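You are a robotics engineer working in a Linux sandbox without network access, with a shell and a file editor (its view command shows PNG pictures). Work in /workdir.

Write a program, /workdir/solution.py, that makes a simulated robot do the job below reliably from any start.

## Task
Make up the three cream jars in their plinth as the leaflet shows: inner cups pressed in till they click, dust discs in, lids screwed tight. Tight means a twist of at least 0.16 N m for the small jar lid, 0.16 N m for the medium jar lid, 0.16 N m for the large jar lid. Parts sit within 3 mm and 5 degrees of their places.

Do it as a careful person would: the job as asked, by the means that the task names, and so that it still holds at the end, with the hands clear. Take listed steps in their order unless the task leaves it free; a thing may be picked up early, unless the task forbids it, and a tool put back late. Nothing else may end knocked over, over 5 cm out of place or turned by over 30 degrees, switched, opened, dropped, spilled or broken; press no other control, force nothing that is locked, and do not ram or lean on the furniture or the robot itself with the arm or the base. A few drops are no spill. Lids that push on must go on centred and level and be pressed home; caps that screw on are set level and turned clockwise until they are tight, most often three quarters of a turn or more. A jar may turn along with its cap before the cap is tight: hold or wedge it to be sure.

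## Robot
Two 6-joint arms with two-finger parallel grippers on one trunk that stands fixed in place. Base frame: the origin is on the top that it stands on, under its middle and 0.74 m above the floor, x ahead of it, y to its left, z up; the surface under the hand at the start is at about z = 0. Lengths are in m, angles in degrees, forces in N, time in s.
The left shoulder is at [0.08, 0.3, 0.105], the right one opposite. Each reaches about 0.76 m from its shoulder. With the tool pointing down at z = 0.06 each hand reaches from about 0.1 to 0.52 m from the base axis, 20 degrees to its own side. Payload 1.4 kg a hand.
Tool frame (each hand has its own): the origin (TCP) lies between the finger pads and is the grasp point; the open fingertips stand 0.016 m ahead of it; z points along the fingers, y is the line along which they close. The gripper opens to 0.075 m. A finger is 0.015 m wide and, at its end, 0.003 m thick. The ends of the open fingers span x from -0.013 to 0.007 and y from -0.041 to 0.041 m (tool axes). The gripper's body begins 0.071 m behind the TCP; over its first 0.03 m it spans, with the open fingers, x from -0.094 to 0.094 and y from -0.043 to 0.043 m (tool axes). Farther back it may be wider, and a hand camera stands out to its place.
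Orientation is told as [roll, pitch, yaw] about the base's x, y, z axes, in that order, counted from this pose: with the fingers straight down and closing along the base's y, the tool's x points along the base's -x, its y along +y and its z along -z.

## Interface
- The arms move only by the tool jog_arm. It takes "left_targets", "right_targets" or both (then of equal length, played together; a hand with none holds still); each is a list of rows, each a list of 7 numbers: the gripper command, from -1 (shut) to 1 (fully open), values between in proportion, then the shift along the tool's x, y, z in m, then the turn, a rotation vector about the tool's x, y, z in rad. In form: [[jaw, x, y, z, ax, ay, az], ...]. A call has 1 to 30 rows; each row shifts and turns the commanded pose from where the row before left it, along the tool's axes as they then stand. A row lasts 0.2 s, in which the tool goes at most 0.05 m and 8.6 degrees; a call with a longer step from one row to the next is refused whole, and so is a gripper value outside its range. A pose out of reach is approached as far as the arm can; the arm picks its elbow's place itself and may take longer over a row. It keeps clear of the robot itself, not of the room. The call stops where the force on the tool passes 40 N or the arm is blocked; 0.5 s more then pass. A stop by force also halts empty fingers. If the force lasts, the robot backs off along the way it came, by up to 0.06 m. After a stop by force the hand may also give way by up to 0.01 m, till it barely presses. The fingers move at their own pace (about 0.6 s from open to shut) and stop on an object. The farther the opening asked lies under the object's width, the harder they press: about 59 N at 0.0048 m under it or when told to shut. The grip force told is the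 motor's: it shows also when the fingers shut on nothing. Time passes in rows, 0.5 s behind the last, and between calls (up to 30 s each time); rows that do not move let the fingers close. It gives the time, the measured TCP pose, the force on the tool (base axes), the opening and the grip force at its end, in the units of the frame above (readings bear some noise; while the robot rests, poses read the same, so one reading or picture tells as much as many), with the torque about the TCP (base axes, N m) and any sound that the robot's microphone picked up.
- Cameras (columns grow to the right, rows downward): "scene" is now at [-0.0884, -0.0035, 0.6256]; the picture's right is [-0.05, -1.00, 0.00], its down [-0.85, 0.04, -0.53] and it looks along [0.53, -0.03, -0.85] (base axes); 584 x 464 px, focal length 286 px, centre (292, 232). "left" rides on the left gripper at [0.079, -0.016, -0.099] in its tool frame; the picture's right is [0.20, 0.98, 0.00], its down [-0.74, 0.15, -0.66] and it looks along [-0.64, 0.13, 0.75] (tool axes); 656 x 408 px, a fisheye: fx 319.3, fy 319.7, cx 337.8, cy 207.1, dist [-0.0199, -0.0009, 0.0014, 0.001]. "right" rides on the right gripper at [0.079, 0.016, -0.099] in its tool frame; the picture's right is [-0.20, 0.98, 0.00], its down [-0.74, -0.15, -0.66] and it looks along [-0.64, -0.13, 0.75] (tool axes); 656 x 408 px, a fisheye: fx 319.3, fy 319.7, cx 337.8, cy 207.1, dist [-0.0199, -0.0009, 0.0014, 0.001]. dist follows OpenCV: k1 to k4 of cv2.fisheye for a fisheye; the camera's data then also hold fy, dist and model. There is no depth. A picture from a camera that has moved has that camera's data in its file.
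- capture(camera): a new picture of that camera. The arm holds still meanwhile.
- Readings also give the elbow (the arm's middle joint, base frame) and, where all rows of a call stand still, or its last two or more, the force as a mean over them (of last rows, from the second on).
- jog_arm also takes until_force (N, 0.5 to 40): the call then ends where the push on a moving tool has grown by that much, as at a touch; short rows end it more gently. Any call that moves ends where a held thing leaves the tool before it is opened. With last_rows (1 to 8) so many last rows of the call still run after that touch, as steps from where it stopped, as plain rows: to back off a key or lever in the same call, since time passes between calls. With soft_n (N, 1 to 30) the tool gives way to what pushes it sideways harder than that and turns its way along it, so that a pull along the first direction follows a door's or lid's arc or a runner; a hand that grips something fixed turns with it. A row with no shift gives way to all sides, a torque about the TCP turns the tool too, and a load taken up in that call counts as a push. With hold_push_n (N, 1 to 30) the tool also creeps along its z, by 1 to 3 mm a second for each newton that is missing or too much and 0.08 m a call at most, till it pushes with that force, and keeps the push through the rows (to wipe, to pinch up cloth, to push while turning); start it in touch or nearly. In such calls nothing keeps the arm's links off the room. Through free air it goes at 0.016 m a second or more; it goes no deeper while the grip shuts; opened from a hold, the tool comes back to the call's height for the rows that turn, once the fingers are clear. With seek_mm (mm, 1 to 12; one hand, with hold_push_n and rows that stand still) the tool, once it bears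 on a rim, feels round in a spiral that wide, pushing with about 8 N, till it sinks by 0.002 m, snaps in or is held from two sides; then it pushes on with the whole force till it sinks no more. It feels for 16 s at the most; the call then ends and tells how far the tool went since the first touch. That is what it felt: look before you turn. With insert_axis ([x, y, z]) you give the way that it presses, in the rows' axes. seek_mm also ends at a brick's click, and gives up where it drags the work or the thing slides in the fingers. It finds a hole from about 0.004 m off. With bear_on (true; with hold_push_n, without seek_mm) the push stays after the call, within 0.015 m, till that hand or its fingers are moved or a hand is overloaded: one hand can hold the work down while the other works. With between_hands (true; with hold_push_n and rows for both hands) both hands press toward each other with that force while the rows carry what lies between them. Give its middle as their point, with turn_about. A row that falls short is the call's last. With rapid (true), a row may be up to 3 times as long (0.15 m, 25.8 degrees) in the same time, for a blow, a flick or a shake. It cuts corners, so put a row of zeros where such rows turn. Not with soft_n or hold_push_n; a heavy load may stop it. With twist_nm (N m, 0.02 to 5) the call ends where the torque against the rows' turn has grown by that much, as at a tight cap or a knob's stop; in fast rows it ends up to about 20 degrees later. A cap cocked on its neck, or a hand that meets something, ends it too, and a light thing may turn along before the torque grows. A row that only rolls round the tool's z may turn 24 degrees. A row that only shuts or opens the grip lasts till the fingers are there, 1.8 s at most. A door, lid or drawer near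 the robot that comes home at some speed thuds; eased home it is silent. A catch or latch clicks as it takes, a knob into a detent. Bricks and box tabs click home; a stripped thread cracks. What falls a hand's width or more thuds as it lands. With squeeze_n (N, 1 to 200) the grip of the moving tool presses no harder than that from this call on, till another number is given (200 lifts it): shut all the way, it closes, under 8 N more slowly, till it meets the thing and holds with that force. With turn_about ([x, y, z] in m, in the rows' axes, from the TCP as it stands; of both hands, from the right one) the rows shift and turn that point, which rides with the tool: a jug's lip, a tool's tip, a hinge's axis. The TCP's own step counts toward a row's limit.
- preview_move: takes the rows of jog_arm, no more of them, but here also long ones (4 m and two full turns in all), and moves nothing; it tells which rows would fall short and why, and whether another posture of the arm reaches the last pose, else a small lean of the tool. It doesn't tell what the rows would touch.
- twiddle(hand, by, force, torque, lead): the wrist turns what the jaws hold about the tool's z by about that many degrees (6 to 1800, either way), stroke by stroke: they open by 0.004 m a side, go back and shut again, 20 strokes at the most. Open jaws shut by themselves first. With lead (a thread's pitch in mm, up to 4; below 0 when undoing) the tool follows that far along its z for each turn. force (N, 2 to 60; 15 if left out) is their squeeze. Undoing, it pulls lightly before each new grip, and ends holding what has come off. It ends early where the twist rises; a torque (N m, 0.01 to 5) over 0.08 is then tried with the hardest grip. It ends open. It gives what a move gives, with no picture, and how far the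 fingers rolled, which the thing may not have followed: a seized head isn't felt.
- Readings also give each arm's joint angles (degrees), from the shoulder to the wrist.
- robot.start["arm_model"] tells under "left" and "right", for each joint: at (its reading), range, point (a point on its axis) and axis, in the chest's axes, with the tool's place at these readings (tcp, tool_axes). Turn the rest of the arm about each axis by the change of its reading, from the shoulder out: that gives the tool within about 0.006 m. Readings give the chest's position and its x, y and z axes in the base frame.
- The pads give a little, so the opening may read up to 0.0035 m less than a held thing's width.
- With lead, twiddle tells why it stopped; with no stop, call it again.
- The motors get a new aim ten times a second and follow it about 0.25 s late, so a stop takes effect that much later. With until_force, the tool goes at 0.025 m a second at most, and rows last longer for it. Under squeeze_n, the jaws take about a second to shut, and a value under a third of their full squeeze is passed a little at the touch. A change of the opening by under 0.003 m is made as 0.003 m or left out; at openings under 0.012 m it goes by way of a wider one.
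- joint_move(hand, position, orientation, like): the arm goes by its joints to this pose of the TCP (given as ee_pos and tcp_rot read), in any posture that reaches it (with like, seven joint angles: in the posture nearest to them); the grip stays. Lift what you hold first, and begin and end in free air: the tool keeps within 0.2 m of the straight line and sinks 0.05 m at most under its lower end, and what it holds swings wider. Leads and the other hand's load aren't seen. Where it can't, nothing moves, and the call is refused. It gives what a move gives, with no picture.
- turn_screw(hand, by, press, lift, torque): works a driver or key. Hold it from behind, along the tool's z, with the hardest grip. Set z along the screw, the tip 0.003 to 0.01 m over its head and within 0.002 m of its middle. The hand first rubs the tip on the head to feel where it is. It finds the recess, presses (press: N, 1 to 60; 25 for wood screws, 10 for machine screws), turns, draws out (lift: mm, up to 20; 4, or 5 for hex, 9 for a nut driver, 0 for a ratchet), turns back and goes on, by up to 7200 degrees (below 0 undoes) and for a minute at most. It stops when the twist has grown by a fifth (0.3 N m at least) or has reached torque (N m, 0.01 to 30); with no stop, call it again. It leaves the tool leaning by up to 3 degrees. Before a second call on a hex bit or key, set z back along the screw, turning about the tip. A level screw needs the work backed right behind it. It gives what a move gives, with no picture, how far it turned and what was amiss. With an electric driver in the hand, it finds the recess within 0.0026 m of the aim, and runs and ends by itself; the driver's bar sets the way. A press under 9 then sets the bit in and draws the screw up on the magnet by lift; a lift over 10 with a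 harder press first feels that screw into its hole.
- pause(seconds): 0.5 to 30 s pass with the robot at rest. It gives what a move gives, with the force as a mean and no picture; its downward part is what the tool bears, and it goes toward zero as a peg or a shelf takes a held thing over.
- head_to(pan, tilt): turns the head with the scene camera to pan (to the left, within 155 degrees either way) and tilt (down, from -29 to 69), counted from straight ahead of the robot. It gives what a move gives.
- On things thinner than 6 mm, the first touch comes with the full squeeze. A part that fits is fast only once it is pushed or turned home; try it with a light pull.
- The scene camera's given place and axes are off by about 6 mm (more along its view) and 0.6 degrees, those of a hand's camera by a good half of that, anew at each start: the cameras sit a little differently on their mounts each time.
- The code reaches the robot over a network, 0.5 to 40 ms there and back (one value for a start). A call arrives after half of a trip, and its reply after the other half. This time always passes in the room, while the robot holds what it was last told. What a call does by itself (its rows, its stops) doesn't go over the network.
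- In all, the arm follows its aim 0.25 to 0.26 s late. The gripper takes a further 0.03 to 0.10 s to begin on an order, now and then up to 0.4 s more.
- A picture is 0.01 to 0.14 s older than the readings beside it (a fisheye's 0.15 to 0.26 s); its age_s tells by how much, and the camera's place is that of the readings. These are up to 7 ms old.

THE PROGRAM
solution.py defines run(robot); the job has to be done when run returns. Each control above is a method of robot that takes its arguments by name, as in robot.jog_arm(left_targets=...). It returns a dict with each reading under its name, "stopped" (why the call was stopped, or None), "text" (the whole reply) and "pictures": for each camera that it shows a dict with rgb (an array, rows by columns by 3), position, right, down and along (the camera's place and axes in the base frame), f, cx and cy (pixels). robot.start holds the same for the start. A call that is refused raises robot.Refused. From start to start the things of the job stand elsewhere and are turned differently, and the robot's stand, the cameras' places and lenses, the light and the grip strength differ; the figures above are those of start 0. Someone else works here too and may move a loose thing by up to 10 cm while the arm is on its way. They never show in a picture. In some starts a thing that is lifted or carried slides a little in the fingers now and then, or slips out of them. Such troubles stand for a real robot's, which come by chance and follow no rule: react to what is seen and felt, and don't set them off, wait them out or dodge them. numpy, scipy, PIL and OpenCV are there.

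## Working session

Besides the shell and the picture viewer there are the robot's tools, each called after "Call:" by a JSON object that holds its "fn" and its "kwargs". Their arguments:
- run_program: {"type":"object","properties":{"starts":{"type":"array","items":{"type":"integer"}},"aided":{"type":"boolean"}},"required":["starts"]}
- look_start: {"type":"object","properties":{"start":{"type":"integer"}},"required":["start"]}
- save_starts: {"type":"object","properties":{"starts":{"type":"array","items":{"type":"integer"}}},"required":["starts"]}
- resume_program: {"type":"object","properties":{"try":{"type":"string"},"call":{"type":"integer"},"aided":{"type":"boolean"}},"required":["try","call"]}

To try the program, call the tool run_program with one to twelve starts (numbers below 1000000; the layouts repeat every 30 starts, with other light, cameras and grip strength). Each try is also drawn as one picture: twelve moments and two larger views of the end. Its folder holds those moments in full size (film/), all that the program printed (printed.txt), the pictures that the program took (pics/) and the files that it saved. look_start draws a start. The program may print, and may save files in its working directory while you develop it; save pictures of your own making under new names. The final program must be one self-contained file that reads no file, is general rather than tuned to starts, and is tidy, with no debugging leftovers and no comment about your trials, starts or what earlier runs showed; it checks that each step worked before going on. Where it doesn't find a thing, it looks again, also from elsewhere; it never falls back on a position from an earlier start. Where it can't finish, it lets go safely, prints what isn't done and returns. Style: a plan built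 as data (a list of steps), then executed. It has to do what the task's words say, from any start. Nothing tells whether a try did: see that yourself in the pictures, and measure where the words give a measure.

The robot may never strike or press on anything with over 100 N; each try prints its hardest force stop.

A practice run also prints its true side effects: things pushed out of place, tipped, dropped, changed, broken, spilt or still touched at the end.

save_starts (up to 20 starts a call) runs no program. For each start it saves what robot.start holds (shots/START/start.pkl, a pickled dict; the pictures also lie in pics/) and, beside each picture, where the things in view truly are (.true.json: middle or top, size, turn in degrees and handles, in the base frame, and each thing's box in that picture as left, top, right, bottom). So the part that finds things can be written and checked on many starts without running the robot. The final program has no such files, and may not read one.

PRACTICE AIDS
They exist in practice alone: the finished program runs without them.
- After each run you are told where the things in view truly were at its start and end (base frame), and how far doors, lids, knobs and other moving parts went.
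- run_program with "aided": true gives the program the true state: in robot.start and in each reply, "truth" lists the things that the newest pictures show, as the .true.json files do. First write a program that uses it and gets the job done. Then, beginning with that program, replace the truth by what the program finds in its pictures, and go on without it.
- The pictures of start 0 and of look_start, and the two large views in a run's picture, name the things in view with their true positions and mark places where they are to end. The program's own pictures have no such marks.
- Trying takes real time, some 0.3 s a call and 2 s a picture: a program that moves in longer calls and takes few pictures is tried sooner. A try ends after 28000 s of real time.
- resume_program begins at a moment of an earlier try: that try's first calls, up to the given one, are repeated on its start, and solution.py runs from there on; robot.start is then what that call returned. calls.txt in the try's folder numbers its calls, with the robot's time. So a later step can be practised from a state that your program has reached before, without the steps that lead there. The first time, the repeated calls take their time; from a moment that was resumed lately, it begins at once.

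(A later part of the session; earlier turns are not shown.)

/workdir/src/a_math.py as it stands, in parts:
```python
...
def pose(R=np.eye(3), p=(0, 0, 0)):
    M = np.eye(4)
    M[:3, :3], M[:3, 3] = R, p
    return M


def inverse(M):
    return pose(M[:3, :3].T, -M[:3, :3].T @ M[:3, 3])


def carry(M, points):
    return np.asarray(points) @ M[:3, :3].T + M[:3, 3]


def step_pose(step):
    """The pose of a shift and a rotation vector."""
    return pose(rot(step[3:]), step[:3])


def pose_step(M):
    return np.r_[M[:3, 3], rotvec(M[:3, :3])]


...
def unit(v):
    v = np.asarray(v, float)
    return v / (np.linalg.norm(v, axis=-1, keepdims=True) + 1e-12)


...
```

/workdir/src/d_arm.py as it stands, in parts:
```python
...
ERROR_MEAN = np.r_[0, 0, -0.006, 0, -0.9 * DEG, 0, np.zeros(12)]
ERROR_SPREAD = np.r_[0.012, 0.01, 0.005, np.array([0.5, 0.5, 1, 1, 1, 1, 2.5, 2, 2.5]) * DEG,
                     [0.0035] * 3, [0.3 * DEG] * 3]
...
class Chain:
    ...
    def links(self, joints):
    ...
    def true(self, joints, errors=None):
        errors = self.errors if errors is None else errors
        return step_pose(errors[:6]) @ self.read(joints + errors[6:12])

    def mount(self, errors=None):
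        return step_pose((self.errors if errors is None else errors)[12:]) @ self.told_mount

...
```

```bash
cd /workdir/dev; cat > c2.py <<'E'
import sys,pickle,time;sys.path.insert(0,'/workdir/src')
from d_arm import *
np.set_printoptions(precision=2,suppress=True,linewidth=200)
CH=pickle.load(open('chains.pkl','rb'))
data=[]
for (run,side),(ch,qs) in CH.items():
    d=pickle.load(open(f'../runs/{run}/log.pkl','rb'));pl=[t for t in d['start']['truth'] if t['name']=='jar plinth'][0]['centre']
    P=pose(p=[pl[0],pl[1],.032]);qs=np.array(qs);rows=[]
    for q,back,w in ch.views:
        i=np.argmin(np.abs(qs-q).sum(1))
        if i==0: continue
        def f(errors,dq=np.zeros(6),db=np.zeros(6)): return pose_step(back@inverse(step_pose(db)@ch.true(q+dq,errors)@ch.mount(errors))@P)
        r=f(ch.errors);Je=np.stack([f(ch.errors+1e-6*e)-r for e in np.eye(18)],1)/1e-6
        M,pts,ax=ch.links(q)
        masses=[((pts[1]+pts[2])/2,1.4,2),((pts[2]+pts[3])/2,1.0,3),(pts[3],.35,4),(pts[4],.4,5),(carry(M,[0,0,-.11]),.6,6),(carry(M,[.079,0,-.11]),.12,6)]
        tau=np.array([sum(m*9.81*ax[j]@np.cross(c-pts[j],[0,0,-1]) for c,m,l in masses if l>j) for j in range(6)])
        mom=sum(m*9.81*np.cross(c-pts[0],[0,0,-1]) for c,m,l in masses)
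        sg=np.sign(q-qs[i-1])
        Jq=Je[:,6:12];Jb=Je[:,3:6];rad=unit((pts[1]-pts[0])*[1,1,0]);
        Jbase=np.stack([f(ch.errors,db=np.r_[-np.cross(1e-6*e,pts[0]),1e-6*e])-r for e in np.eye(3)],1)/1e-6
        feat=dict(tau=(Jq*tau)[:,1:],sgt=(Jq*np.tanh(tau/.02))[:,3:],lash=Jq*sg,gain=Jq*(q-ch.home),bend=(Jbase@mom)[:,None],
          sin=Jq*np.sin(q),cos=Jq*np.cos(q),
          len=np.stack([f(ch.errors,db=np.r_[1e-6*unit(pts[j+1]-pts[j]),0,0,0])-r for j in (1,2)],1)/1e-6*DEG*.001/DEG,
          axes=np.stack([f(ch.errors,db=np.r_[-np.cross(1e-6*a,pts[j]),1e-6*a])-r for j in (1,2,3) for a in (unit(pts[j+1]-pts[j]),np.cross(ax[j],unit(pts[j+1]-pts[j])))],1)/1e-6)
        rows.append((w,r,Je,feat))
    data.append((ch,rows,run,side))
def solve(shared,own=()):
    ns=sum(data[0][1][0][3][k].shape[1] for k in shared);no=18+sum(data[0][1][0][3][k].shape[1] for k in own)
    A=[];b=[];raw=[];W=[]
    for i,(ch,rows,_,_) in enumerate(data):
        for w,r,Je,feat in rows:
            a=np.zeros((6,ns+no*len(data)));
            if ns:a[:,:ns]=np.hstack([feat[k] for k in shared])
            a[:,ns+no*i:ns+no*i+no]=np.hstack([Je]+[feat[k] for k in own]);A.append(w@a);b.append(-w@r);raw.append((a,r))
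    n=len(A)*6
    for i,(ch,rows,_,_) in enumerate(data):
        a=np.zeros((no,ns+no*len(data)));a[:,ns+no*i:ns+no*i+no]=np.diag(1/np.r_[ERROR_SPREAD*np.r_[[3]*12,[1]*6],[1]*(no-18)]);A.append(a);b.append(np.r_[(ERROR_MEAN-ch.errors)/ERROR_SPREAD/np.r_[[3]*12,[1]*6],[0]*(no-18)])
    A=np.vstack(A);b=np.concatenate(b);x=np.linalg.lstsq(A,b,rcond=None)[0]
    R=np.array([a@x+r for a,r in raw])
    print(shared,own,'chi %.3f'%np.sqrt((((A@x-b)[:n])**2).sum()/(n-A.shape[1])),'med',np.median(np.abs(R),0)*1.48*[1e3,1e3,1e3,57,57,57],x[:ns]/DEG)
    return np.array([np.r_[ch.errors,[0]*(no-18)]+x[ns+no*i:ns+no*i+no] for i,(ch,*_) in enumerate(data)])
solve([])
for k in data[0][1][0][3]: solve([k])
for k in data[0][1][0][3]: solve([],[k])
solve(['tau','bend','lash'])
E_=solve(['tau','bend','lash','sgt'])
S=np.r_[[1e3]*3,[57.3]*9,[1e3]*3,[57.3]*3];print((E_*S).mean(0),'\n',(E_*S).std(0))
E
python3 c2.py
```

```text
[] () chi 0.859 med [0.75 0.71 0.43 0.11 0.13 0.17] []
['tau'] () chi 0.799 med [0.69 0.72 0.33 0.1  0.13 0.17] [ 0.04 -0.04  0.5   0.7   0.21]
['sgt'] () chi 0.850 med [0.73 0.72 0.41 0.12 0.12 0.16] [0.01 0.05 0.03]
['lash'] () chi 0.533 med [0.37 0.31 0.34 0.1  0.12 0.08] [-0.13 -0.01 -0.   -0.03 -0.05  0.01]
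['gain'] () chi 0.777 med [0.63 0.65 0.35 0.09 0.12 0.14] [-0.23  0.13 -0.03 -0.46 -0.78 -0.  ]
['bend'] () chi 0.819 med [0.7  0.72 0.41 0.11 0.16 0.17] [0.03]
['sin'] () chi 0.797 med [0.64 0.69 0.37 0.1  0.13 0.15] [-0.29  0.14  0.   -0.65 -0.38 -0.  ]
['cos'] () chi 0.782 med [0.67 0.67 0.36 0.09 0.11 0.13] [ 0.36 -0.05  0.11  0.55  0.72 -0.03]
['len'] () chi 0.832 med [0.71 0.66 0.44 0.12 0.13 0.17] [ -5.59 -96.48]
['axes'] () chi 0.847 med [0.72 0.68 0.41 0.11 0.13 0.17] [ 0.07  0.   -0.05 -0.12  0.48 -0.08]
[] ['tau'] chi 0.802 med [0.66 0.69 0.31 0.09 0.12 0.17] []
[] ['sgt'] chi 0.848 med [0.69 0.7  0.41 0.11 0.12 0.16] []
[] ['lash'] chi 0.517 med [0.32 0.3  0.33 0.1  0.12 0.08] []
[] ['gain'] chi 0.774 med [0.6  0.62 0.32 0.09 0.12 0.13] []
[] ['bend'] chi 0.820 med [0.71 0.71 0.4  0.11 0.15 0.17] []
[] ['sin'] chi 0.797 med [0.59 0.66 0.35 0.1  0.12 0.14] []
[] ['cos'] chi 0.772 med [0.59 0.61 0.34 0.09 0.11 0.13] []
[] ['len'] chi 0.841 med [0.71 0.69 0.42 0.11 0.12 0.17] []
[] ['axes'] chi 0.831 med [0.63 0.66 0.38 0.11 0.13 0.15] []
['tau', 'bend', 'lash'] () chi 0.488 med [0.35 0.3  0.32 0.08 0.11 0.08] [-0.01  0.    0.47  0.61  0.06  0.04 -0.13 -0.02 -0.01 -0.01 -0.05  0.01]
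['tau', 'bend', 'lash', 'sgt'] () chi 0.487 med [0.34 0.31 0.31 0.08 0.11 0.08] [-0.01  0.01  0.42  0.59 -0.3   0.03 -0.13 -0.02 -0.01 -0.01 -0.05  0.01  0.01 -0.    0.03]
[ 3.36 -0.73 -2.4  -0.06 -0.85 -0.01 -0.1   0.43  0.07  0.38 -0.39 -0.14 -1.75  2.26 -0.41 -0.07  0.16 -0.01] 
 [7.79 2.99 2.13 0.22 0.28 0.25 0.18 0.25 0.33 2.01 1.25 2.51 2.98 2.16 2.56 0.19 0.21 0.01]
```

```bash
cd /workdir; ls -la . src dev runs; cat src/a_math.py
```

```text
.:
total 44
drwxr-xr-x  8 agent agent 4096 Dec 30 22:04 .
drwxr-xr-x 22 root  root  4096 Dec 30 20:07 ..
drwxr-xr-x  3 agent agent 4096 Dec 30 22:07 dev
-rw-r--r--  1 agent agent  396 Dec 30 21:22 ov.py
-rw-r--r--  1 agent agent 1403 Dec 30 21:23 ov2.py
drwxr-xr-x  2 agent agent 4096 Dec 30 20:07 pics
drwxr-xr-x 11 agent agent 4096 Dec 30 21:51 runs
drwxr-xr-x 32 agent agent 4096 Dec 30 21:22 shots
-rw-r--r--  1 agent agent 2387 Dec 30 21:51 solution.py
drwxr-xr-x  2 agent agent 4096 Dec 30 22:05 src
drwxr-xr-x  3 agent agent 4096 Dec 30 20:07 start0

dev:
total 396
drwxr-xr-x 3 agent agent   4096 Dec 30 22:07 .
drwxr-xr-x 8 agent agent   4096 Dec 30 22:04 ..
drwxr-xr-x 2 agent agent   4096 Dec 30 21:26 __pycache__
-rw-r--r-- 1 agent agent   1066 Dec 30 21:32 ba.py
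-rw-r--r-- 1 agent agent   1526 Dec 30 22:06 c1.py
-rw-r--r-- 1 agent agent   3224 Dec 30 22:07 c2.py
-rw-r--r-- 1 agent agent 139595 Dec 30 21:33 cal.pkl
-rw-r--r-- 1 agent agent 188278 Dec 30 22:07 chains.pkl
-rw-r--r-- 1 agent agent   1365 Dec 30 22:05 f1.py
-rw-r--r-- 1 agent agent    807 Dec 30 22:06 f2.py
-rw-r--r-- 1 agent agent    851 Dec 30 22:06 f3.py
-rw-r--r-- 1 agent agent   6061 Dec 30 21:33 fit0.py
-rw-r--r-- 1 agent agent   1774 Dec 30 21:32 fit1.py
-rw-r--r-- 1 agent agent   1698 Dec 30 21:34 k1.py
-rw-r--r-- 1 agent agent   2126 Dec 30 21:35 k2.py
-rw-r--r-- 1 agent agent   1481 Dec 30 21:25 kin.py
-rw-r--r-- 1 agent agent   2917 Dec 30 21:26 lib0.py
-rw-r--r-- 1 agent agent    676 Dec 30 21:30 v1.py
-rw-r--r-- 1 agent agent    955 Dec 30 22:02 v2.py

runs:
total 44
drwxr-xr-x 11 agent agent 4096 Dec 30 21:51 .
drwxr-xr-x  8 agent agent 4096 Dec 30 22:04 ..
drwxr-xr-x  3 agent agent 4096 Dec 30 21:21 002_start1
drwxr-xr-x  4 agent agent 4096 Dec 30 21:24 004_start0
drwxr-xr-x  4 agent agent 4096 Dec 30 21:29 005_start0
drwxr-xr-x  4 agent agent 4096 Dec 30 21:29 005_start1
drwxr-xr-x  4 agent agent 4096 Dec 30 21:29 005_start4
drwxr-xr-x  4 agent agent 4096 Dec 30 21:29 005_start8
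drwxr-xr-x  4 agent agent 4096 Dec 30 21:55 006_start11
drwxr-xr-x  4 agent agent 4096 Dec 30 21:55 006_start22
drwxr-xr-x  4 agent agent 4096 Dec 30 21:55 006_start23

src:
total 40
drwxr-xr-x 2 agent agent 4096 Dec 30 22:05 .
drwxr-xr-x 8 agent agent 4096 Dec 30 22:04 ..
-rw-r--r-- 1 agent agent 2196 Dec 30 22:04 a_math.py
-rw-r--r-- 1 agent agent 9000 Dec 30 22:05 b_shapes.py
-rw-r--r-- 1 agent agent 9234 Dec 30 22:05 c_vision.py
-rw-r--r-- 1 agent agent 3511 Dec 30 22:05 d_arm.py
"""Makes up three cream jars in their plinth, in the leaflet's order: jars, cups, discs, lids.

All places are told in a room frame that is tied to the plinth. Each arm is calibrated against the
plinth with its hand camera, and each part is found by fitting its edges to the pictures.
"""
import itertools
from dataclasses import dataclass

import cv2
import numpy as np
from scipy.optimize import least_squares
from scipy.spatial import ConvexHull

# ---------------------------------------------------------------- poses

DEG = np.pi / 180
X_AXIS, Y_AXIS, UP = np.eye(3)
TOOL_DOWN = np.diag([-1.0, 1.0, -1.0])


def rot(vector):
    return cv2.Rodrigues(np.asarray(vector, float))[0]


def rotvec(R):
    axis = np.array([R[2, 1] - R[1, 2], R[0, 2] - R[2, 0], R[1, 0] - R[0, 1]]) / 2
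    sine, cosine = np.linalg.norm(axis), (np.trace(R) - 1) / 2
    if sine < 1e-6:
        return axis if cosine > 0 else cv2.Rodrigues(np.array(R))[0].ravel()
    return axis / sine * np.arctan2(sine, cosine)


def pose(R=np.eye(3), p=(0, 0, 0)):
    M = np.eye(4)
    M[:3, :3], M[:3, 3] = R, p
    return M


def inverse(M):
    return pose(M[:3, :3].T, -M[:3, :3].T @ M[:3, 3])


def carry(M, points):
    return np.asarray(points) @ M[:3, :3].T + M[:3, 3]


def step_pose(step):
    """The pose of a shift and a rotation vector."""
    return pose(rot(step[3:]), step[:3])


def pose_step(M):
    return np.r_[M[:3, 3], rotvec(M[:3, :3])]


def shifted(M, shift):
    return pose(M[:3, :3], M[:3, 3] + shift)


def unit(v):
    v = np.asarray(v, float)
    return v / (np.linalg.norm(v, axis=-1, keepdims=True) + 1e-12)


def dot(a, b):
    return (a * b).sum(-1)


def angle(a, b):
    return np.arccos(np.clip(dot(unit(a), unit(b)), -1, 1))


def swing(a, b):
    """The least rotation that takes direction a to direction b."""
    return rot(unit(np.cross(a, b)) * angle(a, b))


def heading(yaw):
    return np.array([np.cos(yaw), np.sin(yaw), 0.0])


def wrap(value, period=2 * np.pi):
    return (value + period / 2) % period - period / 2


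def between(A, B, share):
    turn = rotvec(A[:3, :3].T @ B[:3, :3])
    return pose(A[:3, :3] @ rot(turn * share), A[:3, 3] + (B[:3, 3] - A[:3, 3]) * share)
```

```bash
cd /workdir; cat src/b_shapes.py; cat src/c_vision.py
```

```text
from a_math import *
# ---------------------------------------------------------------- shapes

# Colour keys: which of a picture's three channels rises on stepping onto a face across its edge.
LIGHT, PINK, GOLD = np.eye(3)
DARK, ANY, UNSEEN = -LIGHT, np.zeros(3), np.full(3, np.nan)
CHANNELS = np.array([[0.33, 0.34, 0.33], [1.0, -1.0, 0.0], [0.5, 0.25, -0.75]], np.float32)


class Ring:
    """A solid ring or cylinder about the z axis."""

    def __init__(self, inner, outer, low, high):
        self.inner, self.outer, self.low, self.high = inner, outer, low, high

    def cuts(self, points, eye, margin):
        """Whether the solid, grown by margin, stands between each point and the eye."""
        ray = eye - points
        rise = np.where(np.abs(ray[:, 2]) < 1e-9, 1e-9, ray[:, 2])
        ends = (np.array([[self.low - margin], [self.high + margin]]) - points[:, 2]) / rise
        first, last = ends.min(0).clip(0, 1), ends.max(0).clip(0, 1)
        start, ray = points[:, :2], ray[:, :2]
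        nearest = np.clip(-dot(start, ray) / (dot(ray, ray) + 1e-12), first, last)
        radius = [np.linalg.norm(start + t[:, None] * ray, axis=1) for t in (nearest, first, last)]
        return ((last > first) & (radius[0] < self.outer + margin)
                & (np.maximum(radius[1], radius[2]) > self.inner - margin))

    def corners(self):
        turn = np.arange(24) * 15 * DEG
        return np.array([[self.outer * np.cos(a), self.outer * np.sin(a), z]
                         for a in turn for z in (self.low, self.high)])


class Hull:
    """A convex solid."""

    def __init__(self, vertices):
        self.vertices = np.array(vertices, float)
        self.planes = np.unique(ConvexHull(self.vertices).equations.round(7), axis=0)

    def cuts(self, points, eye, margin):
        depth = points @ self.planes[:, :3].T + self.planes[:, 3] - margin
        rate = (eye - points) @ self.planes[:, :3].T
        rate = np.where(np.abs(rate) < 1e-12, 1e-12, rate)
        first = np.where(rate < 0, -depth / rate, 0).max(1).clip(0, None)
        last = np.where(rate > 0, -depth / rate, 1).min(1).clip(None, 1)
        return last > first

    def corners(self):
        return self.vertices


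def block(half_x, half_y, low, high):
    return Hull(list(itertools.product((-half_x, half_x), (-half_y, half_y), (low, high))))


def edge(points, tangents, face, other, outline, crease=UNSEEN, fillet=0.0):
    """Samples of an edge between two faces, as rows.

    outline is the colour key where just one of the faces shows, crease the key for stepping onto
    the first face where both show."""
    n = len(points)
    columns = [points, tangents, face, other, outline, crease]
    return np.hstack([np.broadcast_to(c, (n, 3)) for c in columns] + [np.full((n, 1), fillet)])


def line(a, b, face, other, outline, crease=UNSEEN, fillet=0.0, count=10):
    a, b = np.array(a, float), np.array(b, float)
    share = (np.arange(count) + 0.7) / (count + 0.4)
    return edge(a + (b - a) * share[:, None], unit(b - a), face, other, outline, crease, fillet)


def circle(radius, z, face, wall, outline, crease=UNSEEN, count=56):
    """The edge between a flat face and a wall that looks outward (1) or inward (-1)."""
    turn = (np.arange(count) + 0.5) * 2 * np.pi / count
    radial = np.c_[np.cos(turn), np.sin(turn), np.zeros(count)]
    return edge(radial * radius + UP * z, np.cross(UP, radial), face, wall * radial, outline, crease)


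def square(middle, half, face, wall, outline, crease=UNSEEN, fillet=0.0, counts=(10, 10)):
    """The same as circle, for a rectangle."""
    rows = []
    for (out, along), sign in itertools.product(((0, 1), (1, 0)), (1, -1)):
        normal, span = sign * np.eye(3)[out], np.eye(3)[along] * half[along]
        centre = np.array(middle) + normal * half[out]
        rows.append(line(centre - span, centre + span, face, wall * normal, outline, crease, fillet,
                         counts[along]))
    return np.vstack(rows)


def posts(half, low, high, outline, crease=UNSEEN, fillet=0.0, count=8):
    """The four upright edges of a block."""
    return np.vstack([line((a * half[0], b * half[1], low), (a * half[0], b * half[1], high),
                           a * X_AXIS, b * Y_AXIS, outline, crease, fillet, count)
                      for a, b in itertools.product((1, -1), repeat=2)])


class Shape:
    """A thing's solids, its edges and its round walls (radius, low, high, colour key)."""

    def __init__(self, solids, edges, walls=()):
        self.solids, self.edges, self.walls = solids, np.vstack(edges), walls
        self.corners = np.vstack([solid.corners() for solid in solids])

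    def hides(self, points, eye, margin):
        return np.any([solid.cuts(points, eye, margin) for solid in self.solids], axis=0)

    def contour(self, eye):
        """Edge points, their outward directions, colour keys and visibility, as seen from eye."""
        rows = [self.edges]
        for (radius, low, high, key), side in itertools.product(self.walls, (1, -1)):
            spread = np.arccos(min(1.0, radius / (np.hypot(*eye[:2]) + 1e-9)))
            radial = heading(np.arctan2(eye[1], eye[0]) + side * spread)
            toward = side * np.cross(radial, UP)
            rows.append(line(radius * radial + UP * low, radius * radial + UP * high,
                             radial + toward, radial - toward, key, count=8))
        rows = np.vstack(rows)
        points, tangents, face, other, outline, crease = np.split(rows[:, :18], 6, axis=1)
        sight = unit(eye - points)
        facing = np.c_[dot(face, sight), dot(other, sight)]
        both = facing.min(1) > 0
        outward = unit(np.cross(tangents, sight))
        outward *= np.sign(dot(outward, np.where(both[:, None], other - face, other + face)))[:, None]
        keys = np.where(both[:, None], crease, outline)
        points = points + outward * rows[:, 18:]
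        seen = (facing.max(1) > 0.03) & ~np.isnan(keys[:, 0]) & ~self.hides(points, eye, -0.0003)
        return points, outward, np.nan_to_num(keys), seen


def jar_shape(half, shoulder, height, neck, bore, fillet=0.002):
    core = (half - fillet, half - fillet)
    edges = [square((0, 0, shoulder - fillet), core, UP, 1, PINK, fillet=fillet),
             square((0, 0, fillet), core, -UP, 1, PINK, fillet=fillet),
             posts(core, fillet, shoulder - fillet, PINK, fillet=fillet),
             circle(neck, height, UP, 1, PINK), circle(bore, height, UP, -1, LIGHT, LIGHT)]
    solids = [block(half - fillet / 2, half - fillet / 2, fillet / 2, shoulder - fillet / 2),
              Ring(bore, neck, shoulder - fillet, height)]
    return Shape(solids, edges)


def cup_shape(flange, height, body, bore, lip):
    edges = [circle(flange, height, UP, 1, ANY, ANY), circle(bore, height, UP, -1, LIGHT, LIGHT),
             circle(body, 0, -UP, 1, ANY, ANY)]
    solids = [Ring(bore, body, 0, height - lip), Ring(bore, flange, height - lip, height),
              Ring(0, body, 0, 0.0015)]
    return Shape(solids, edges, [(body, 0, height - lip, ANY)])


def disc_shape(radius, deck, plate, plug, tab_x, tab_y, height):
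    edges = [circle(radius, deck, UP, 1, LIGHT, LIGHT, count=72),
             square((0, 0, height), (tab_x, tab_y), UP, 1, ANY, ANY, counts=(8, 1)),
             square((0, 0, deck), (tab_x, tab_y), -UP, 1, ANY, counts=(8, 1)),
             posts((tab_x, tab_y), deck, height, ANY, count=3)]
    solids = [Ring(0, plug, 0, deck - plate), Ring(0, radius, deck - plate, deck),
              block(tab_x, tab_y, deck, height)]
    return Shape(solids, edges)


def lid_shape(radius, height, bore):
    edges = [circle(radius, height, UP, 1, GOLD, ANY), circle(radius, 0, -UP, 1, GOLD),
             circle(bore, 0, -UP, -1, ANY, ANY)]
    solids = [Ring(bore, radius, 0, height), Ring(0, radius, height - 0.002, height)]
    return Shape(solids, edges, [(radius, 0, height, GOLD)])


# The plinth's frame lies in the middle of its top.
PLINTH_HALF, PLINTH_TOP, POCKET_DEPTH = (0.044, 0.128), 0.032, 0.0092
POCKETS = [(0.005, 0.084, 0.0217), (0.005, 0.008, 0.0257), (0.005, -0.076, 0.0297)]
BOARD_HALF, BOARD_TOP, BOARD_SHIFT = (0.14, 0.335), 0.008, 0.002


def plinth_shape():
    """A floor's edge is hollow, so its key is the other way round."""
    wide, long = PLINTH_HALF
    edges = [square((0, 0, 0), PLINTH_HALF, UP, 1, DARK, LIGHT, counts=(10, 30))]
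    spans, done = [], long
    for x, y, half in POCKETS:
        edges += [square((x, y, 0), (half, half), UP, -1, DARK, LIGHT),
                  square((x, y, -POCKET_DEPTH), (half, half), UP, -1, UNSEEN, DARK)]
        spans += [((-wide, wide), (y + half, done)), ((-wide, x - half), (y - half, y + half)),
                  ((x + half, wide), (y - half, y + half))]
        done = y - half
    spans.append(((-wide, wide), (-long, done)))
    heights = (BOARD_TOP - PLINTH_TOP, 0)
    return Shape([Hull(list(itertools.product(xs, ys, heights))) for xs, ys in spans], edges)


PLINTH = plinth_shape()
from b_shapes import *
# ---------------------------------------------------------------- pictures and edge fitting

EDGE_BIAS = 0.25     # pixels by which an edge is seen toward its bright side
EDGE_NOISE = 0.7     # pixels; generous, since neighbouring samples err alike
PAD = 64


def camera_pose(data):
    left, _, right = np.linalg.svd(np.array([data["right"], data["down"], data["along"]]).T)
    return pose(left @ right, data["position"])


class Lens:
    def __init__(self, data):
        self.focal = np.array([data["f"], data.get("fy", data["f"])])
        self.centre = np.array([data["cx"], data["cy"]])
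        self.dist = data.get("dist")
        self.size = np.array(data["rgb"].shape[1::-1])

    def project(self, points):
        if self.dist is None:
            return points[..., :2] / np.maximum(points[..., 2:], 1e-6) * self.focal + self.centre
        off = np.linalg.norm(points[..., :2], axis=-1, keepdims=True) + 1e-12
        theta = np.arctan2(off, points[..., 2:])
        bent = theta * np.polyval([*self.dist[::-1], 1], theta ** 2)
        return points[..., :2] / off * bent * self.focal + self.centre

    def covers(self, pixels, margin=4):
        inside = ((pixels > margin) & (pixels < self.size - 1 - margin)).all(-1)
        if self.dist is None:
            return inside
        return inside & (np.linalg.norm((pixels - self.centre) / self.focal, axis=-1) < 0.98)


@dataclass
class Fit:
    pose: np.ndarray      # in the room
    info: np.ndarray      # inverse covariance of a step in the thing's own axes, by its edges alone
    support: float        # share of the edges in view that the picture bears out
    view: float           # share of the edges facing the camera that are in view
    count: int            # edge samples borne out


class Picture(Lens):
    """A picture with its camera's pose in the room and the things known to stand in the way."""

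    def __init__(self, data, camera, blockers=()):
        super().__init__(data)
        self.camera, self.blockers = camera, list(blockers)
        self.rgb = np.float32(data["rgb"])
        self.channels = self.rgb @ CHANNELS.T
        grain = self.channels - cv2.blur(self.channels, (3, 3))
        self.faint = 1.5 + 2.0 * np.median(np.abs(grain[::3, ::3]), axis=(0, 1))
        self.slopes = {}

    def pixels(self, points):
        return self.project(carry(inverse(self.camera), points))

    def hidden(self, points, blockers=(), margin=0.0012):
        found = np.zeros(len(points), bool)
        for shape, place in [*self.blockers, *blockers]:
            back = inverse(place)
            found |= shape.hides(carry(back, points), carry(back, self.camera[:3, 3]), margin)
        return found

    def edges(self, shape, place, blockers=()):
        """A shape's edge samples in view: points, pixels, normals, keys, and their share of all."""
        points, outward, keys, seen = shape.contour(carry(inverse(place), self.camera[:3, 3]))
        points, outward, keys = points[seen], outward[seen], keys[seen]
        there = carry(place, points)
        pixels = self.pixels(there)
        tangents = np.cross(outward @ place[:3, :3].T, there - self.camera[:3, 3])
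        along = unit(self.pixels(there + 1e-3 * tangents) - pixels)
        normals = np.c_[-along[:, 1], along[:, 0]]
        normals *= np.sign(dot(normals, self.pixels(carry(place, points + 1e-4 * outward)) - pixels))[:, None]
        keep = self.covers(pixels) & ~self.hidden(there, blockers)
        return points[keep], pixels[keep], normals[keep], keys[keep], keep.sum() / max(len(keep), 1)

    def measure(self, pixels, normals, keys, reach):
        """How far along each normal the likeliest edge lies, and how clear it is (0 to 1)."""
        steps = np.arange(-reach - 1.5, reach + 1.6, 0.5)
        across = pixels[:, None] + steps[None, :, None] * normals[:, None]
        along = np.c_[-normals[:, 1], normals[:, 0]][:, None]
        profile = sum(cv2.remap(self.channels, np.float32(across + k * along), None, cv2.INTER_LINEAR,
                                borderMode=cv2.BORDER_REPLICATE) for k in (-1.2, 0, 1.2)) / 3
        rise, steps = (profile[:, :-2] - profile[:, 2:]) / self.faint, steps[1:-1]
        keyed = np.abs(keys).sum(1, keepdims=True) > 0
        strength = np.where(keyed, dot(rise, keys[:, None]).clip(0), np.linalg.norm(rise * [1, 0.5, 0.5], axis=2))
        peaks = np.zeros_like(strength)
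        middle = strength[:, 2:-2]
        peaks[:, 2:-2] = middle * ((middle >= strength[:, 1:-3]) & (middle >= strength[:, 3:-1]))
        best = np.argmax(peaks / (peaks + 4) * np.exp(-0.5 * (steps / reach) ** 2), 1).clip(2, len(steps) - 3)
        rows, near = np.arange(len(best)), np.arange(-2, 3)
        weights = (strength[rows[:, None], best[:, None] + near] - 0.4 * strength[rows, best, None]).clip(1e-9)
        offsets = steps[best] + 0.5 * (weights @ near) / weights.sum(1)
        offsets += EDGE_BIAS * np.tanh(rise[rows, best, 0] / 3)
        return offsets, ((peaks[rows, best] - 0.7) / 1.5).clip(0, 1)

    def fit(self, shape, place, prior, blockers=(), reaches=(4, 3, 2, 1.5)):
        """Moves a shape onto its edges. prior(pose) gives misfits in standard deviations."""
        result = Fit(place, np.zeros((6, 6)), 0.0, 0.0, 0)
        for reach in reaches:
            points, pixels, normals, keys, view = self.edges(shape, place, blockers)
            if len(points) < 8:
                return Fit(place, np.zeros((6, 6)), 0.0, view, 0)
            offsets, clear = self.measure(pixels, normals, keys, reach)
            moved = self.pixels(carry(place, points + 1e-5 * np.eye(3)[:, None]))
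            pull = dot(moved - pixels, normals).T / 1e-5
            slope = np.c_[pull, np.cross(points, pull)]
            misfit = prior(place)
            bias = np.stack([prior(place @ step_pose(1e-5 * e)) - misfit for e in np.eye(6)], 1) / 1e-5
            step = np.zeros(6)
            for width in (reach, reach / 2, reach / 3, reach / 3):
                weights = clear / (1 + ((offsets - slope @ step) / width) ** 2) / EDGE_NOISE ** 2
                info = slope.T @ (weights[:, None] * slope)
                step = np.linalg.solve(info + bias.T @ bias + np.eye(6),
                                       slope.T @ (weights * offsets) - bias.T @ misfit)
            place = place @ step_pose(step)
            borne = clear * np.exp(-0.5 * ((offsets - slope @ step) / 0.7) ** 2)
            result = Fit(place, info, float(borne.mean()), view, int(borne.sum()))
        return result

    def slope(self, blur):
        if blur not in self.slopes:
            soft = cv2.GaussianBlur(self.channels, (0, 0), blur) * blur / self.faint
            planes = [np.pad(np.gradient(soft, axis=a), ((PAD, PAD), (PAD, PAD), (0, 0))) for a in (1, 0)]
            self.slopes[blur] = [np.ascontiguousarray(p.transpose(2, 0, 1), np.float32) for p in planes]
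        return self.slopes[blur]

    def search(self, shape, places, reach, blockers=(), keep=3):
        """Slides each guess across the picture by up to reach (m); gives the best few poses."""
        found = []
        for place in places:
            _, pixels, normals, keys, _ = self.edges(shape, place, blockers)
            if len(pixels) < 8:
                continue
            sight = place[:3, 3] - self.camera[:3, 3]
            span = int(min(PAD - 2, reach * self.focal[0] / np.linalg.norm(sight) + 1))
            stride = 1 if span < 10 else 2
            slope_x, slope_y = self.slope(0.8 * stride)
            shifts = np.mgrid[-span:span + 1:stride, -span:span + 1:stride].reshape(2, -1).T
            column, row = (np.round(pixels).astype(int) + PAD).T
            index = np.ravel_multi_index((np.abs(keys).argmax(1), row, column), slope_x.shape)
            index = index[:, None] + shifts @ [1, slope_x.shape[2]]
            x, y, nx, ny = slope_x.take(index), slope_y.take(index), *np.float32(normals.T[:, :, None])
            sign = np.float32(keys.sum(1, keepdims=True))
            rise = -(x * nx + y * ny)
            rise = (np.where(sign == 0, np.abs(rise), rise * sign) - np.abs(x * ny - y * nx)).clip(0)
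            scores = (rise / (rise + 1.5)).sum(0) / (len(pixels) + 10)
            side = unit(np.cross(sight, self.camera[:3, 1]))
            ways = np.array([side, unit(np.cross(sight, side))])
            rates = (self.pixels(place[:3, 3] + 1e-4 * ways) - self.pixels(place[:3, 3])) / 1e-4
            found.append((scores.max(), shifted(place, np.linalg.solve(rates.T, shifts[scores.argmax()]) @ ways)))
        return [place for _, place in sorted(found, key=lambda item: -item[0])[:keep]]

    def find(self, shape, places, reach, prior, blockers=(), keep=3):
        fits = [self.fit(shape, place, prior(place), blockers)
                for place in self.search(shape, places, reach, blockers, keep)]
        return max(fits, key=lambda fit: fit.support, default=Fit(places[0], np.zeros((6, 6)), 0.0, 0.0, 0))


def near(place, shift, turn):
    """A prior: about this pose, within shift (m) and turn (rad) along its own axes."""
    back, spread = inverse(place), np.r_[np.broadcast_to(shift, 3), np.broadcast_to(turn, 3)]
    return lambda other: pose_step(back @ other) / spread
```

```bash
cd /workdir; cat src/d_arm.py; cat dev/lib0.py; cat solution.py
```

```text
from c_vision import *
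# ---------------------------------------------------------------- the arm's chain and its errors

JOINTS = [0, 1, 3, 4, 5, 6]
# Errors of an arm: its base (shift, turn), its joints' zeros, its camera's mount (shift, turn).
ERROR_MEAN = np.r_[0, 0, -0.006, 0, -0.9 * DEG, 0, np.zeros(12)]
ERROR_SPREAD = np.r_[0.012, 0.01, 0.005, np.array([0.5, 0.5, 1, 1, 1, 1, 2.5, 2, 2.5]) * DEG,
                     [0.0035] * 3, [0.3 * DEG] * 3]
VIEW_SPREAD = np.r_[[0.0006] * 3, [0.15 * DEG] * 3]


class Chain:
    """The arm's joints as the motors read them, and where the tool then truly is."""

    def __init__(self, start, side):
        model, chest = start["arm_model"][side], np.array(start["chest position"])
        self.home, self.limits = np.radians(model["at"])[JOINTS], np.radians(model["range"])[JOINTS]
        self.points, self.axes = np.array(model["point"])[JOINTS] + chest, unit(np.array(model["axis"])[JOINTS])
        left, _, right = np.linalg.svd(np.array(model["tool_axes"]).T)
        self.tool = pose(left @ right, model["tcp"] + chest)
        self.told_mount = inverse(self.read(self.home)) @ camera_pose(start["pictures"][side])
        self.errors = ERROR_MEAN.copy()
        self.views, self.mount_seen = [], None

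    def links(self, joints):
        M, points, axes = np.eye(4), [], []
        for point, axis, turn in zip(self.points, self.axes, joints - self.home):
            points.append(carry(M, point))
            axes.append(M[:3, :3] @ axis)
            R = rot(axis * turn)
            M = M @ pose(R, point - R @ point)
        return M @ self.tool, np.array(points), np.array(axes)

    def read(self, joints):
        return self.links(joints)[0]

    def true(self, joints, errors=None):
        errors = self.errors if errors is None else errors
        return step_pose(errors[:6]) @ self.read(joints + errors[6:12])

    def mount(self, errors=None):
        return step_pose((self.errors if errors is None else errors)[12:]) @ self.told_mount

    def solve(self, goal, joints):
        """The joints that read as this pose, or None."""
        for _ in range(40):
            M, points, axes = self.links(joints)
            miss = np.r_[goal[:3, 3] - M[:3, 3], 0.2 * rotvec(goal[:3, :3] @ M[:3, :3].T)]
            if np.linalg.norm(miss) < 2e-5:
                return joints
            slope = np.vstack([np.cross(axes, M[:3, 3] - points).T, 0.2 * axes.T])
            step = np.linalg.solve(slope.T @ slope + 1e-6 * np.eye(6), slope.T @ miss)
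            joints = joints + step * min(1, 0.4 / np.abs(step).max())
        return None

    def learn(self, joints, seen, info, plinth):
        """Takes in one more view: the plinth's pose as seen from the camera at these joints."""
        spread = np.linalg.inv(info + np.eye(6)) + np.diag(VIEW_SPREAD ** 2)
        self.views.append((joints, inverse(seen), np.linalg.cholesky(np.linalg.inv(spread)).T))

        def misfit(errors):
            mount = self.mount(errors)
            rows = [weight @ pose_step(back @ inverse(self.true(q, errors) @ mount) @ plinth)
                    for q, back, weight in self.views]
            if self.mount_seen is not None:
                rows.append(self.mount_seen[1] @ (errors[12:] - self.mount_seen[0]))
            return np.concatenate(rows + [(errors - ERROR_MEAN) / ERROR_SPREAD])

        self.errors = least_squares(misfit, self.errors, x_scale=ERROR_SPREAD, loss="soft_l1", f_scale=2,
                                    max_nfev=6).x
import sys; sys.path.insert(0,'/workdir/dev')
from kin import *
import numpy as np, pickle, cv2
def proj(p,X):
    "camera-frame points to pixels"
    X=np.asarray(X,float)
    if 'dist' not in p: return X[...,:2]/X[...,2:]*p['f']+[p['cx'],p['cy']]
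    r=np.hypot(X[...,0],X[...,1])+1e-12; t=np.arctan2(r,X[...,2]); k=p['dist']; t2=t*t
    d=t*(1+t2*(k[0]+t2*(k[1]+t2*(k[2]+t2*k[3]))))/r
    return np.stack([X[...,0]*d*p['f']+p['cx'],X[...,1]*d*p['fy']+p['cy']],-1)
def camT(p):
    u,_,v=np.linalg.svd(np.array([p['right'],p['down'],p['along']]).T); return T(u@v,p['position'])
def inv(M): return T(M[:3,:3].T,-M[:3,:3].T@M[:3,3])
def app(M,X): return np.asarray(X)@M[:3,:3].T+M[:3,3]
class Arm:
    def __init__(s,robot,side):
        s.robot=robot;s.side=side;s.k=Kin(robot.start,side);s.r=robot.start;s.jaw=1;s.log=[]
        s.mount=inv(s.pose())@camT(robot.start['pictures'][side])
    def pose(s): return T(Rof(s.r[s.side+'_tcp_rot']),s.r[s.side+'_ee_pos'])
    def q(s): return np.radians(s.r[s.side+'_joint angles'])[J]
    def jog(s,rows,**kw):
        for i in range(0,len(rows),30):
            s.r=s.robot.jog_arm(**{s.side+'_targets':[[float(v) for v in r] for r in rows[i:i+30]]},**kw)
            if s.r['stopped']: print('STOP',s.r['stopped']);break
        return s.r
    def solve(s,G):
        q=s.k.q0.copy(); b=s.k.pt[0]; az=np.arctan2(G[1,3]-b[1],G[0,3]-b[0]); q[0]=az*s.k.ax[0,2]
        yaw=np.arctan2(-G[0,1],G[1,1]); d=(yaw-az+np.pi)%(2*np.pi)-np.pi; q[5]=d*np.sign(s.k.ax[5,2])
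        q,e=s.k.ik(G,q)
        m=min((q-s.k.lim[:,0]).min(),(s.k.lim[:,1]-q).min())
        return q if e<1e-3 and m>np.radians(2) and q[2]>np.radians(25) else None
    def goq(s,q1):
        q0=s.q();A=s.k.fk(q0);B=s.k.fk(q1)
        n=1
        while True:
            Ps=[s.k.fk(q0+(q1-q0)*t) for t in np.linspace(0,1,n+1)]
            for P,t in zip(Ps,np.linspace(0,1,n+1)): P[2,3]=max(P[2,3],A[2,3]*(1-t)+B[2,3]*t)
            D=[inv(a)@b for a,b in zip(Ps,Ps[1:])]
            if all(np.linalg.norm(d[:3,3])<.04 and np.linalg.norm(rv(d[:3,:3]))<.14 for d in D):break
            n+=1
        return s.jog([[s.jaw,*d[:3,3],*rv(d[:3,:3])] for d in D])
    def line(s,G,step=.04,**kw):
        A=s.pose();w=rv(A[:3,:3].T@G[:3,:3]);n=int(max(np.linalg.norm(G[:3,3]-A[:3,3])/step,np.linalg.norm(w)/.14))+1
        Ps=[T(A[:3,:3]@rot(w*t),A[:3,3]*(1-t)+G[:3,3]*t) for t in np.linspace(0,1,n+1)]
        D=[inv(a)@b for a,b in zip(Ps,Ps[1:])]
        return s.jog([[s.jaw,*d[:3,3],*rv(d[:3,:3])] for d in D],**kw)
    def shot(s,tag=''):
        s.r=s.robot.pause(seconds=.5)
        c=s.robot.capture(camera=s.side)
        e=dict(side=s.side,tag=tag,pic=c['pictures'][s.side],q=s.q(),pose=s.pose(),w=s.r[s.side+'_gripper_width'],F=s.r[s.side+'_ft_force'],truth=c.get('truth'))
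        s.log.append(e);return e
def pose_at(p,yaw,lean=0,side=0):
    return T(rot([0,0,np.radians(yaw)])@Rof([side,-lean,0]),p)
import sys; sys.path.insert(0,'/workdir/dev')
from lib0 import *
def run(robot):
    th={t['name']:t for t in robot.start['truth']}
    pl=np.array(th['jar plinth']['centre'])
    arms=[Arm(robot,'left'),Arm(robot,'right')]
    rng=np.random.default_rng(int(pl[1]*1000)+501)
    def park(a):
        sg=1 if a.side=='left' else -1
        a.goq(a.solve(pose_at([.06+.2*.5,sg*(.3+.2*.866),.15],sg*60,8)))
    for a in arms: park(a)
    sc=robot.capture(camera='scene')
    for a in arms:
        pic=robot.start['pictures'][a.side];b=a.k.pt[0];sg=1 if a.side=='left' else -1
        for j in (1,.6,.2,-.2,-.6,-1,1):
            a.jaw=j;a.jog([[j,0,0,0,0,0,0]]*5);a.shot('jaw')
        qs=[]
        while len(qs)<12:
            r=rng.uniform(.16,.47);az=np.radians(rng.uniform(-75,10))*sg;z=rng.uniform(.10,.17)
            p=np.array([b[0]+r*np.cos(az),b[1]+r*np.sin(az),z])
            if p[0]>.42: continue
            G=pose_at(p,rng.uniform(-180,180)); lean=rng.uniform(-5,20)
            G[:3,:3]=rot(np.radians(lean)*np.array([np.sin(az),-np.cos(az),0]))@rot(rng.normal(0,.06,3))@G[:3,:3]
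            X=app(inv(G@a.mount),pl+np.array([[.04,.1,0],[.04,-.1,0],[-.04,.1,0],[-.04,-.1,0]]))
            u=proj(pic,X)
            if not((u[:,0]>50).all() and (u[:,0]<620).all() and (u[:,1]>0).all() and (u[:,1]<260).all() and u[:,1].mean()<170):continue
            q=a.solve(G)
            if q is not None: qs.append(q)
        qs.sort(key=lambda q:q[5])
        for q in qs:
            a.goq(q);a.shot('cal')
        for n,t in th.items():
            if n.split()[0] not in('small','medium','large') or t['centre'][1]*sg<0: continue
            qs=[]
            for i in range(4000):
                c=np.array(t['centre']);G=pose_at(c,rng.uniform(-180,180),rng.uniform(-5,35))
                off=np.array([rng.uniform(0,.05),0,rng.uniform(.0,.08)])
                G[:3,3]=c-G[:3,:3]@off
                if G[2,3]<.085 or G[0,3]>.47 or np.hypot(*G[:2,3])<.15 or np.hypot(*(G@a.mount)[:2,3])<.13: continue
                q=a.solve(G)
                if q is not None and np.hypot(*(G[:2,3]-b[:2]))>.16 and abs(q[4]-np.pi/2)<.6: qs.append(q)
                if len(qs)==4:break
            for q in sorted(qs,key=lambda q:q[5]):
                a.goq(q);a.shot(n)
        park(a)
    pickle.dump(dict(start=robot.start,log=arms[0].log+arms[1].log,scene=sc),open('log.pkl','wb'))
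```

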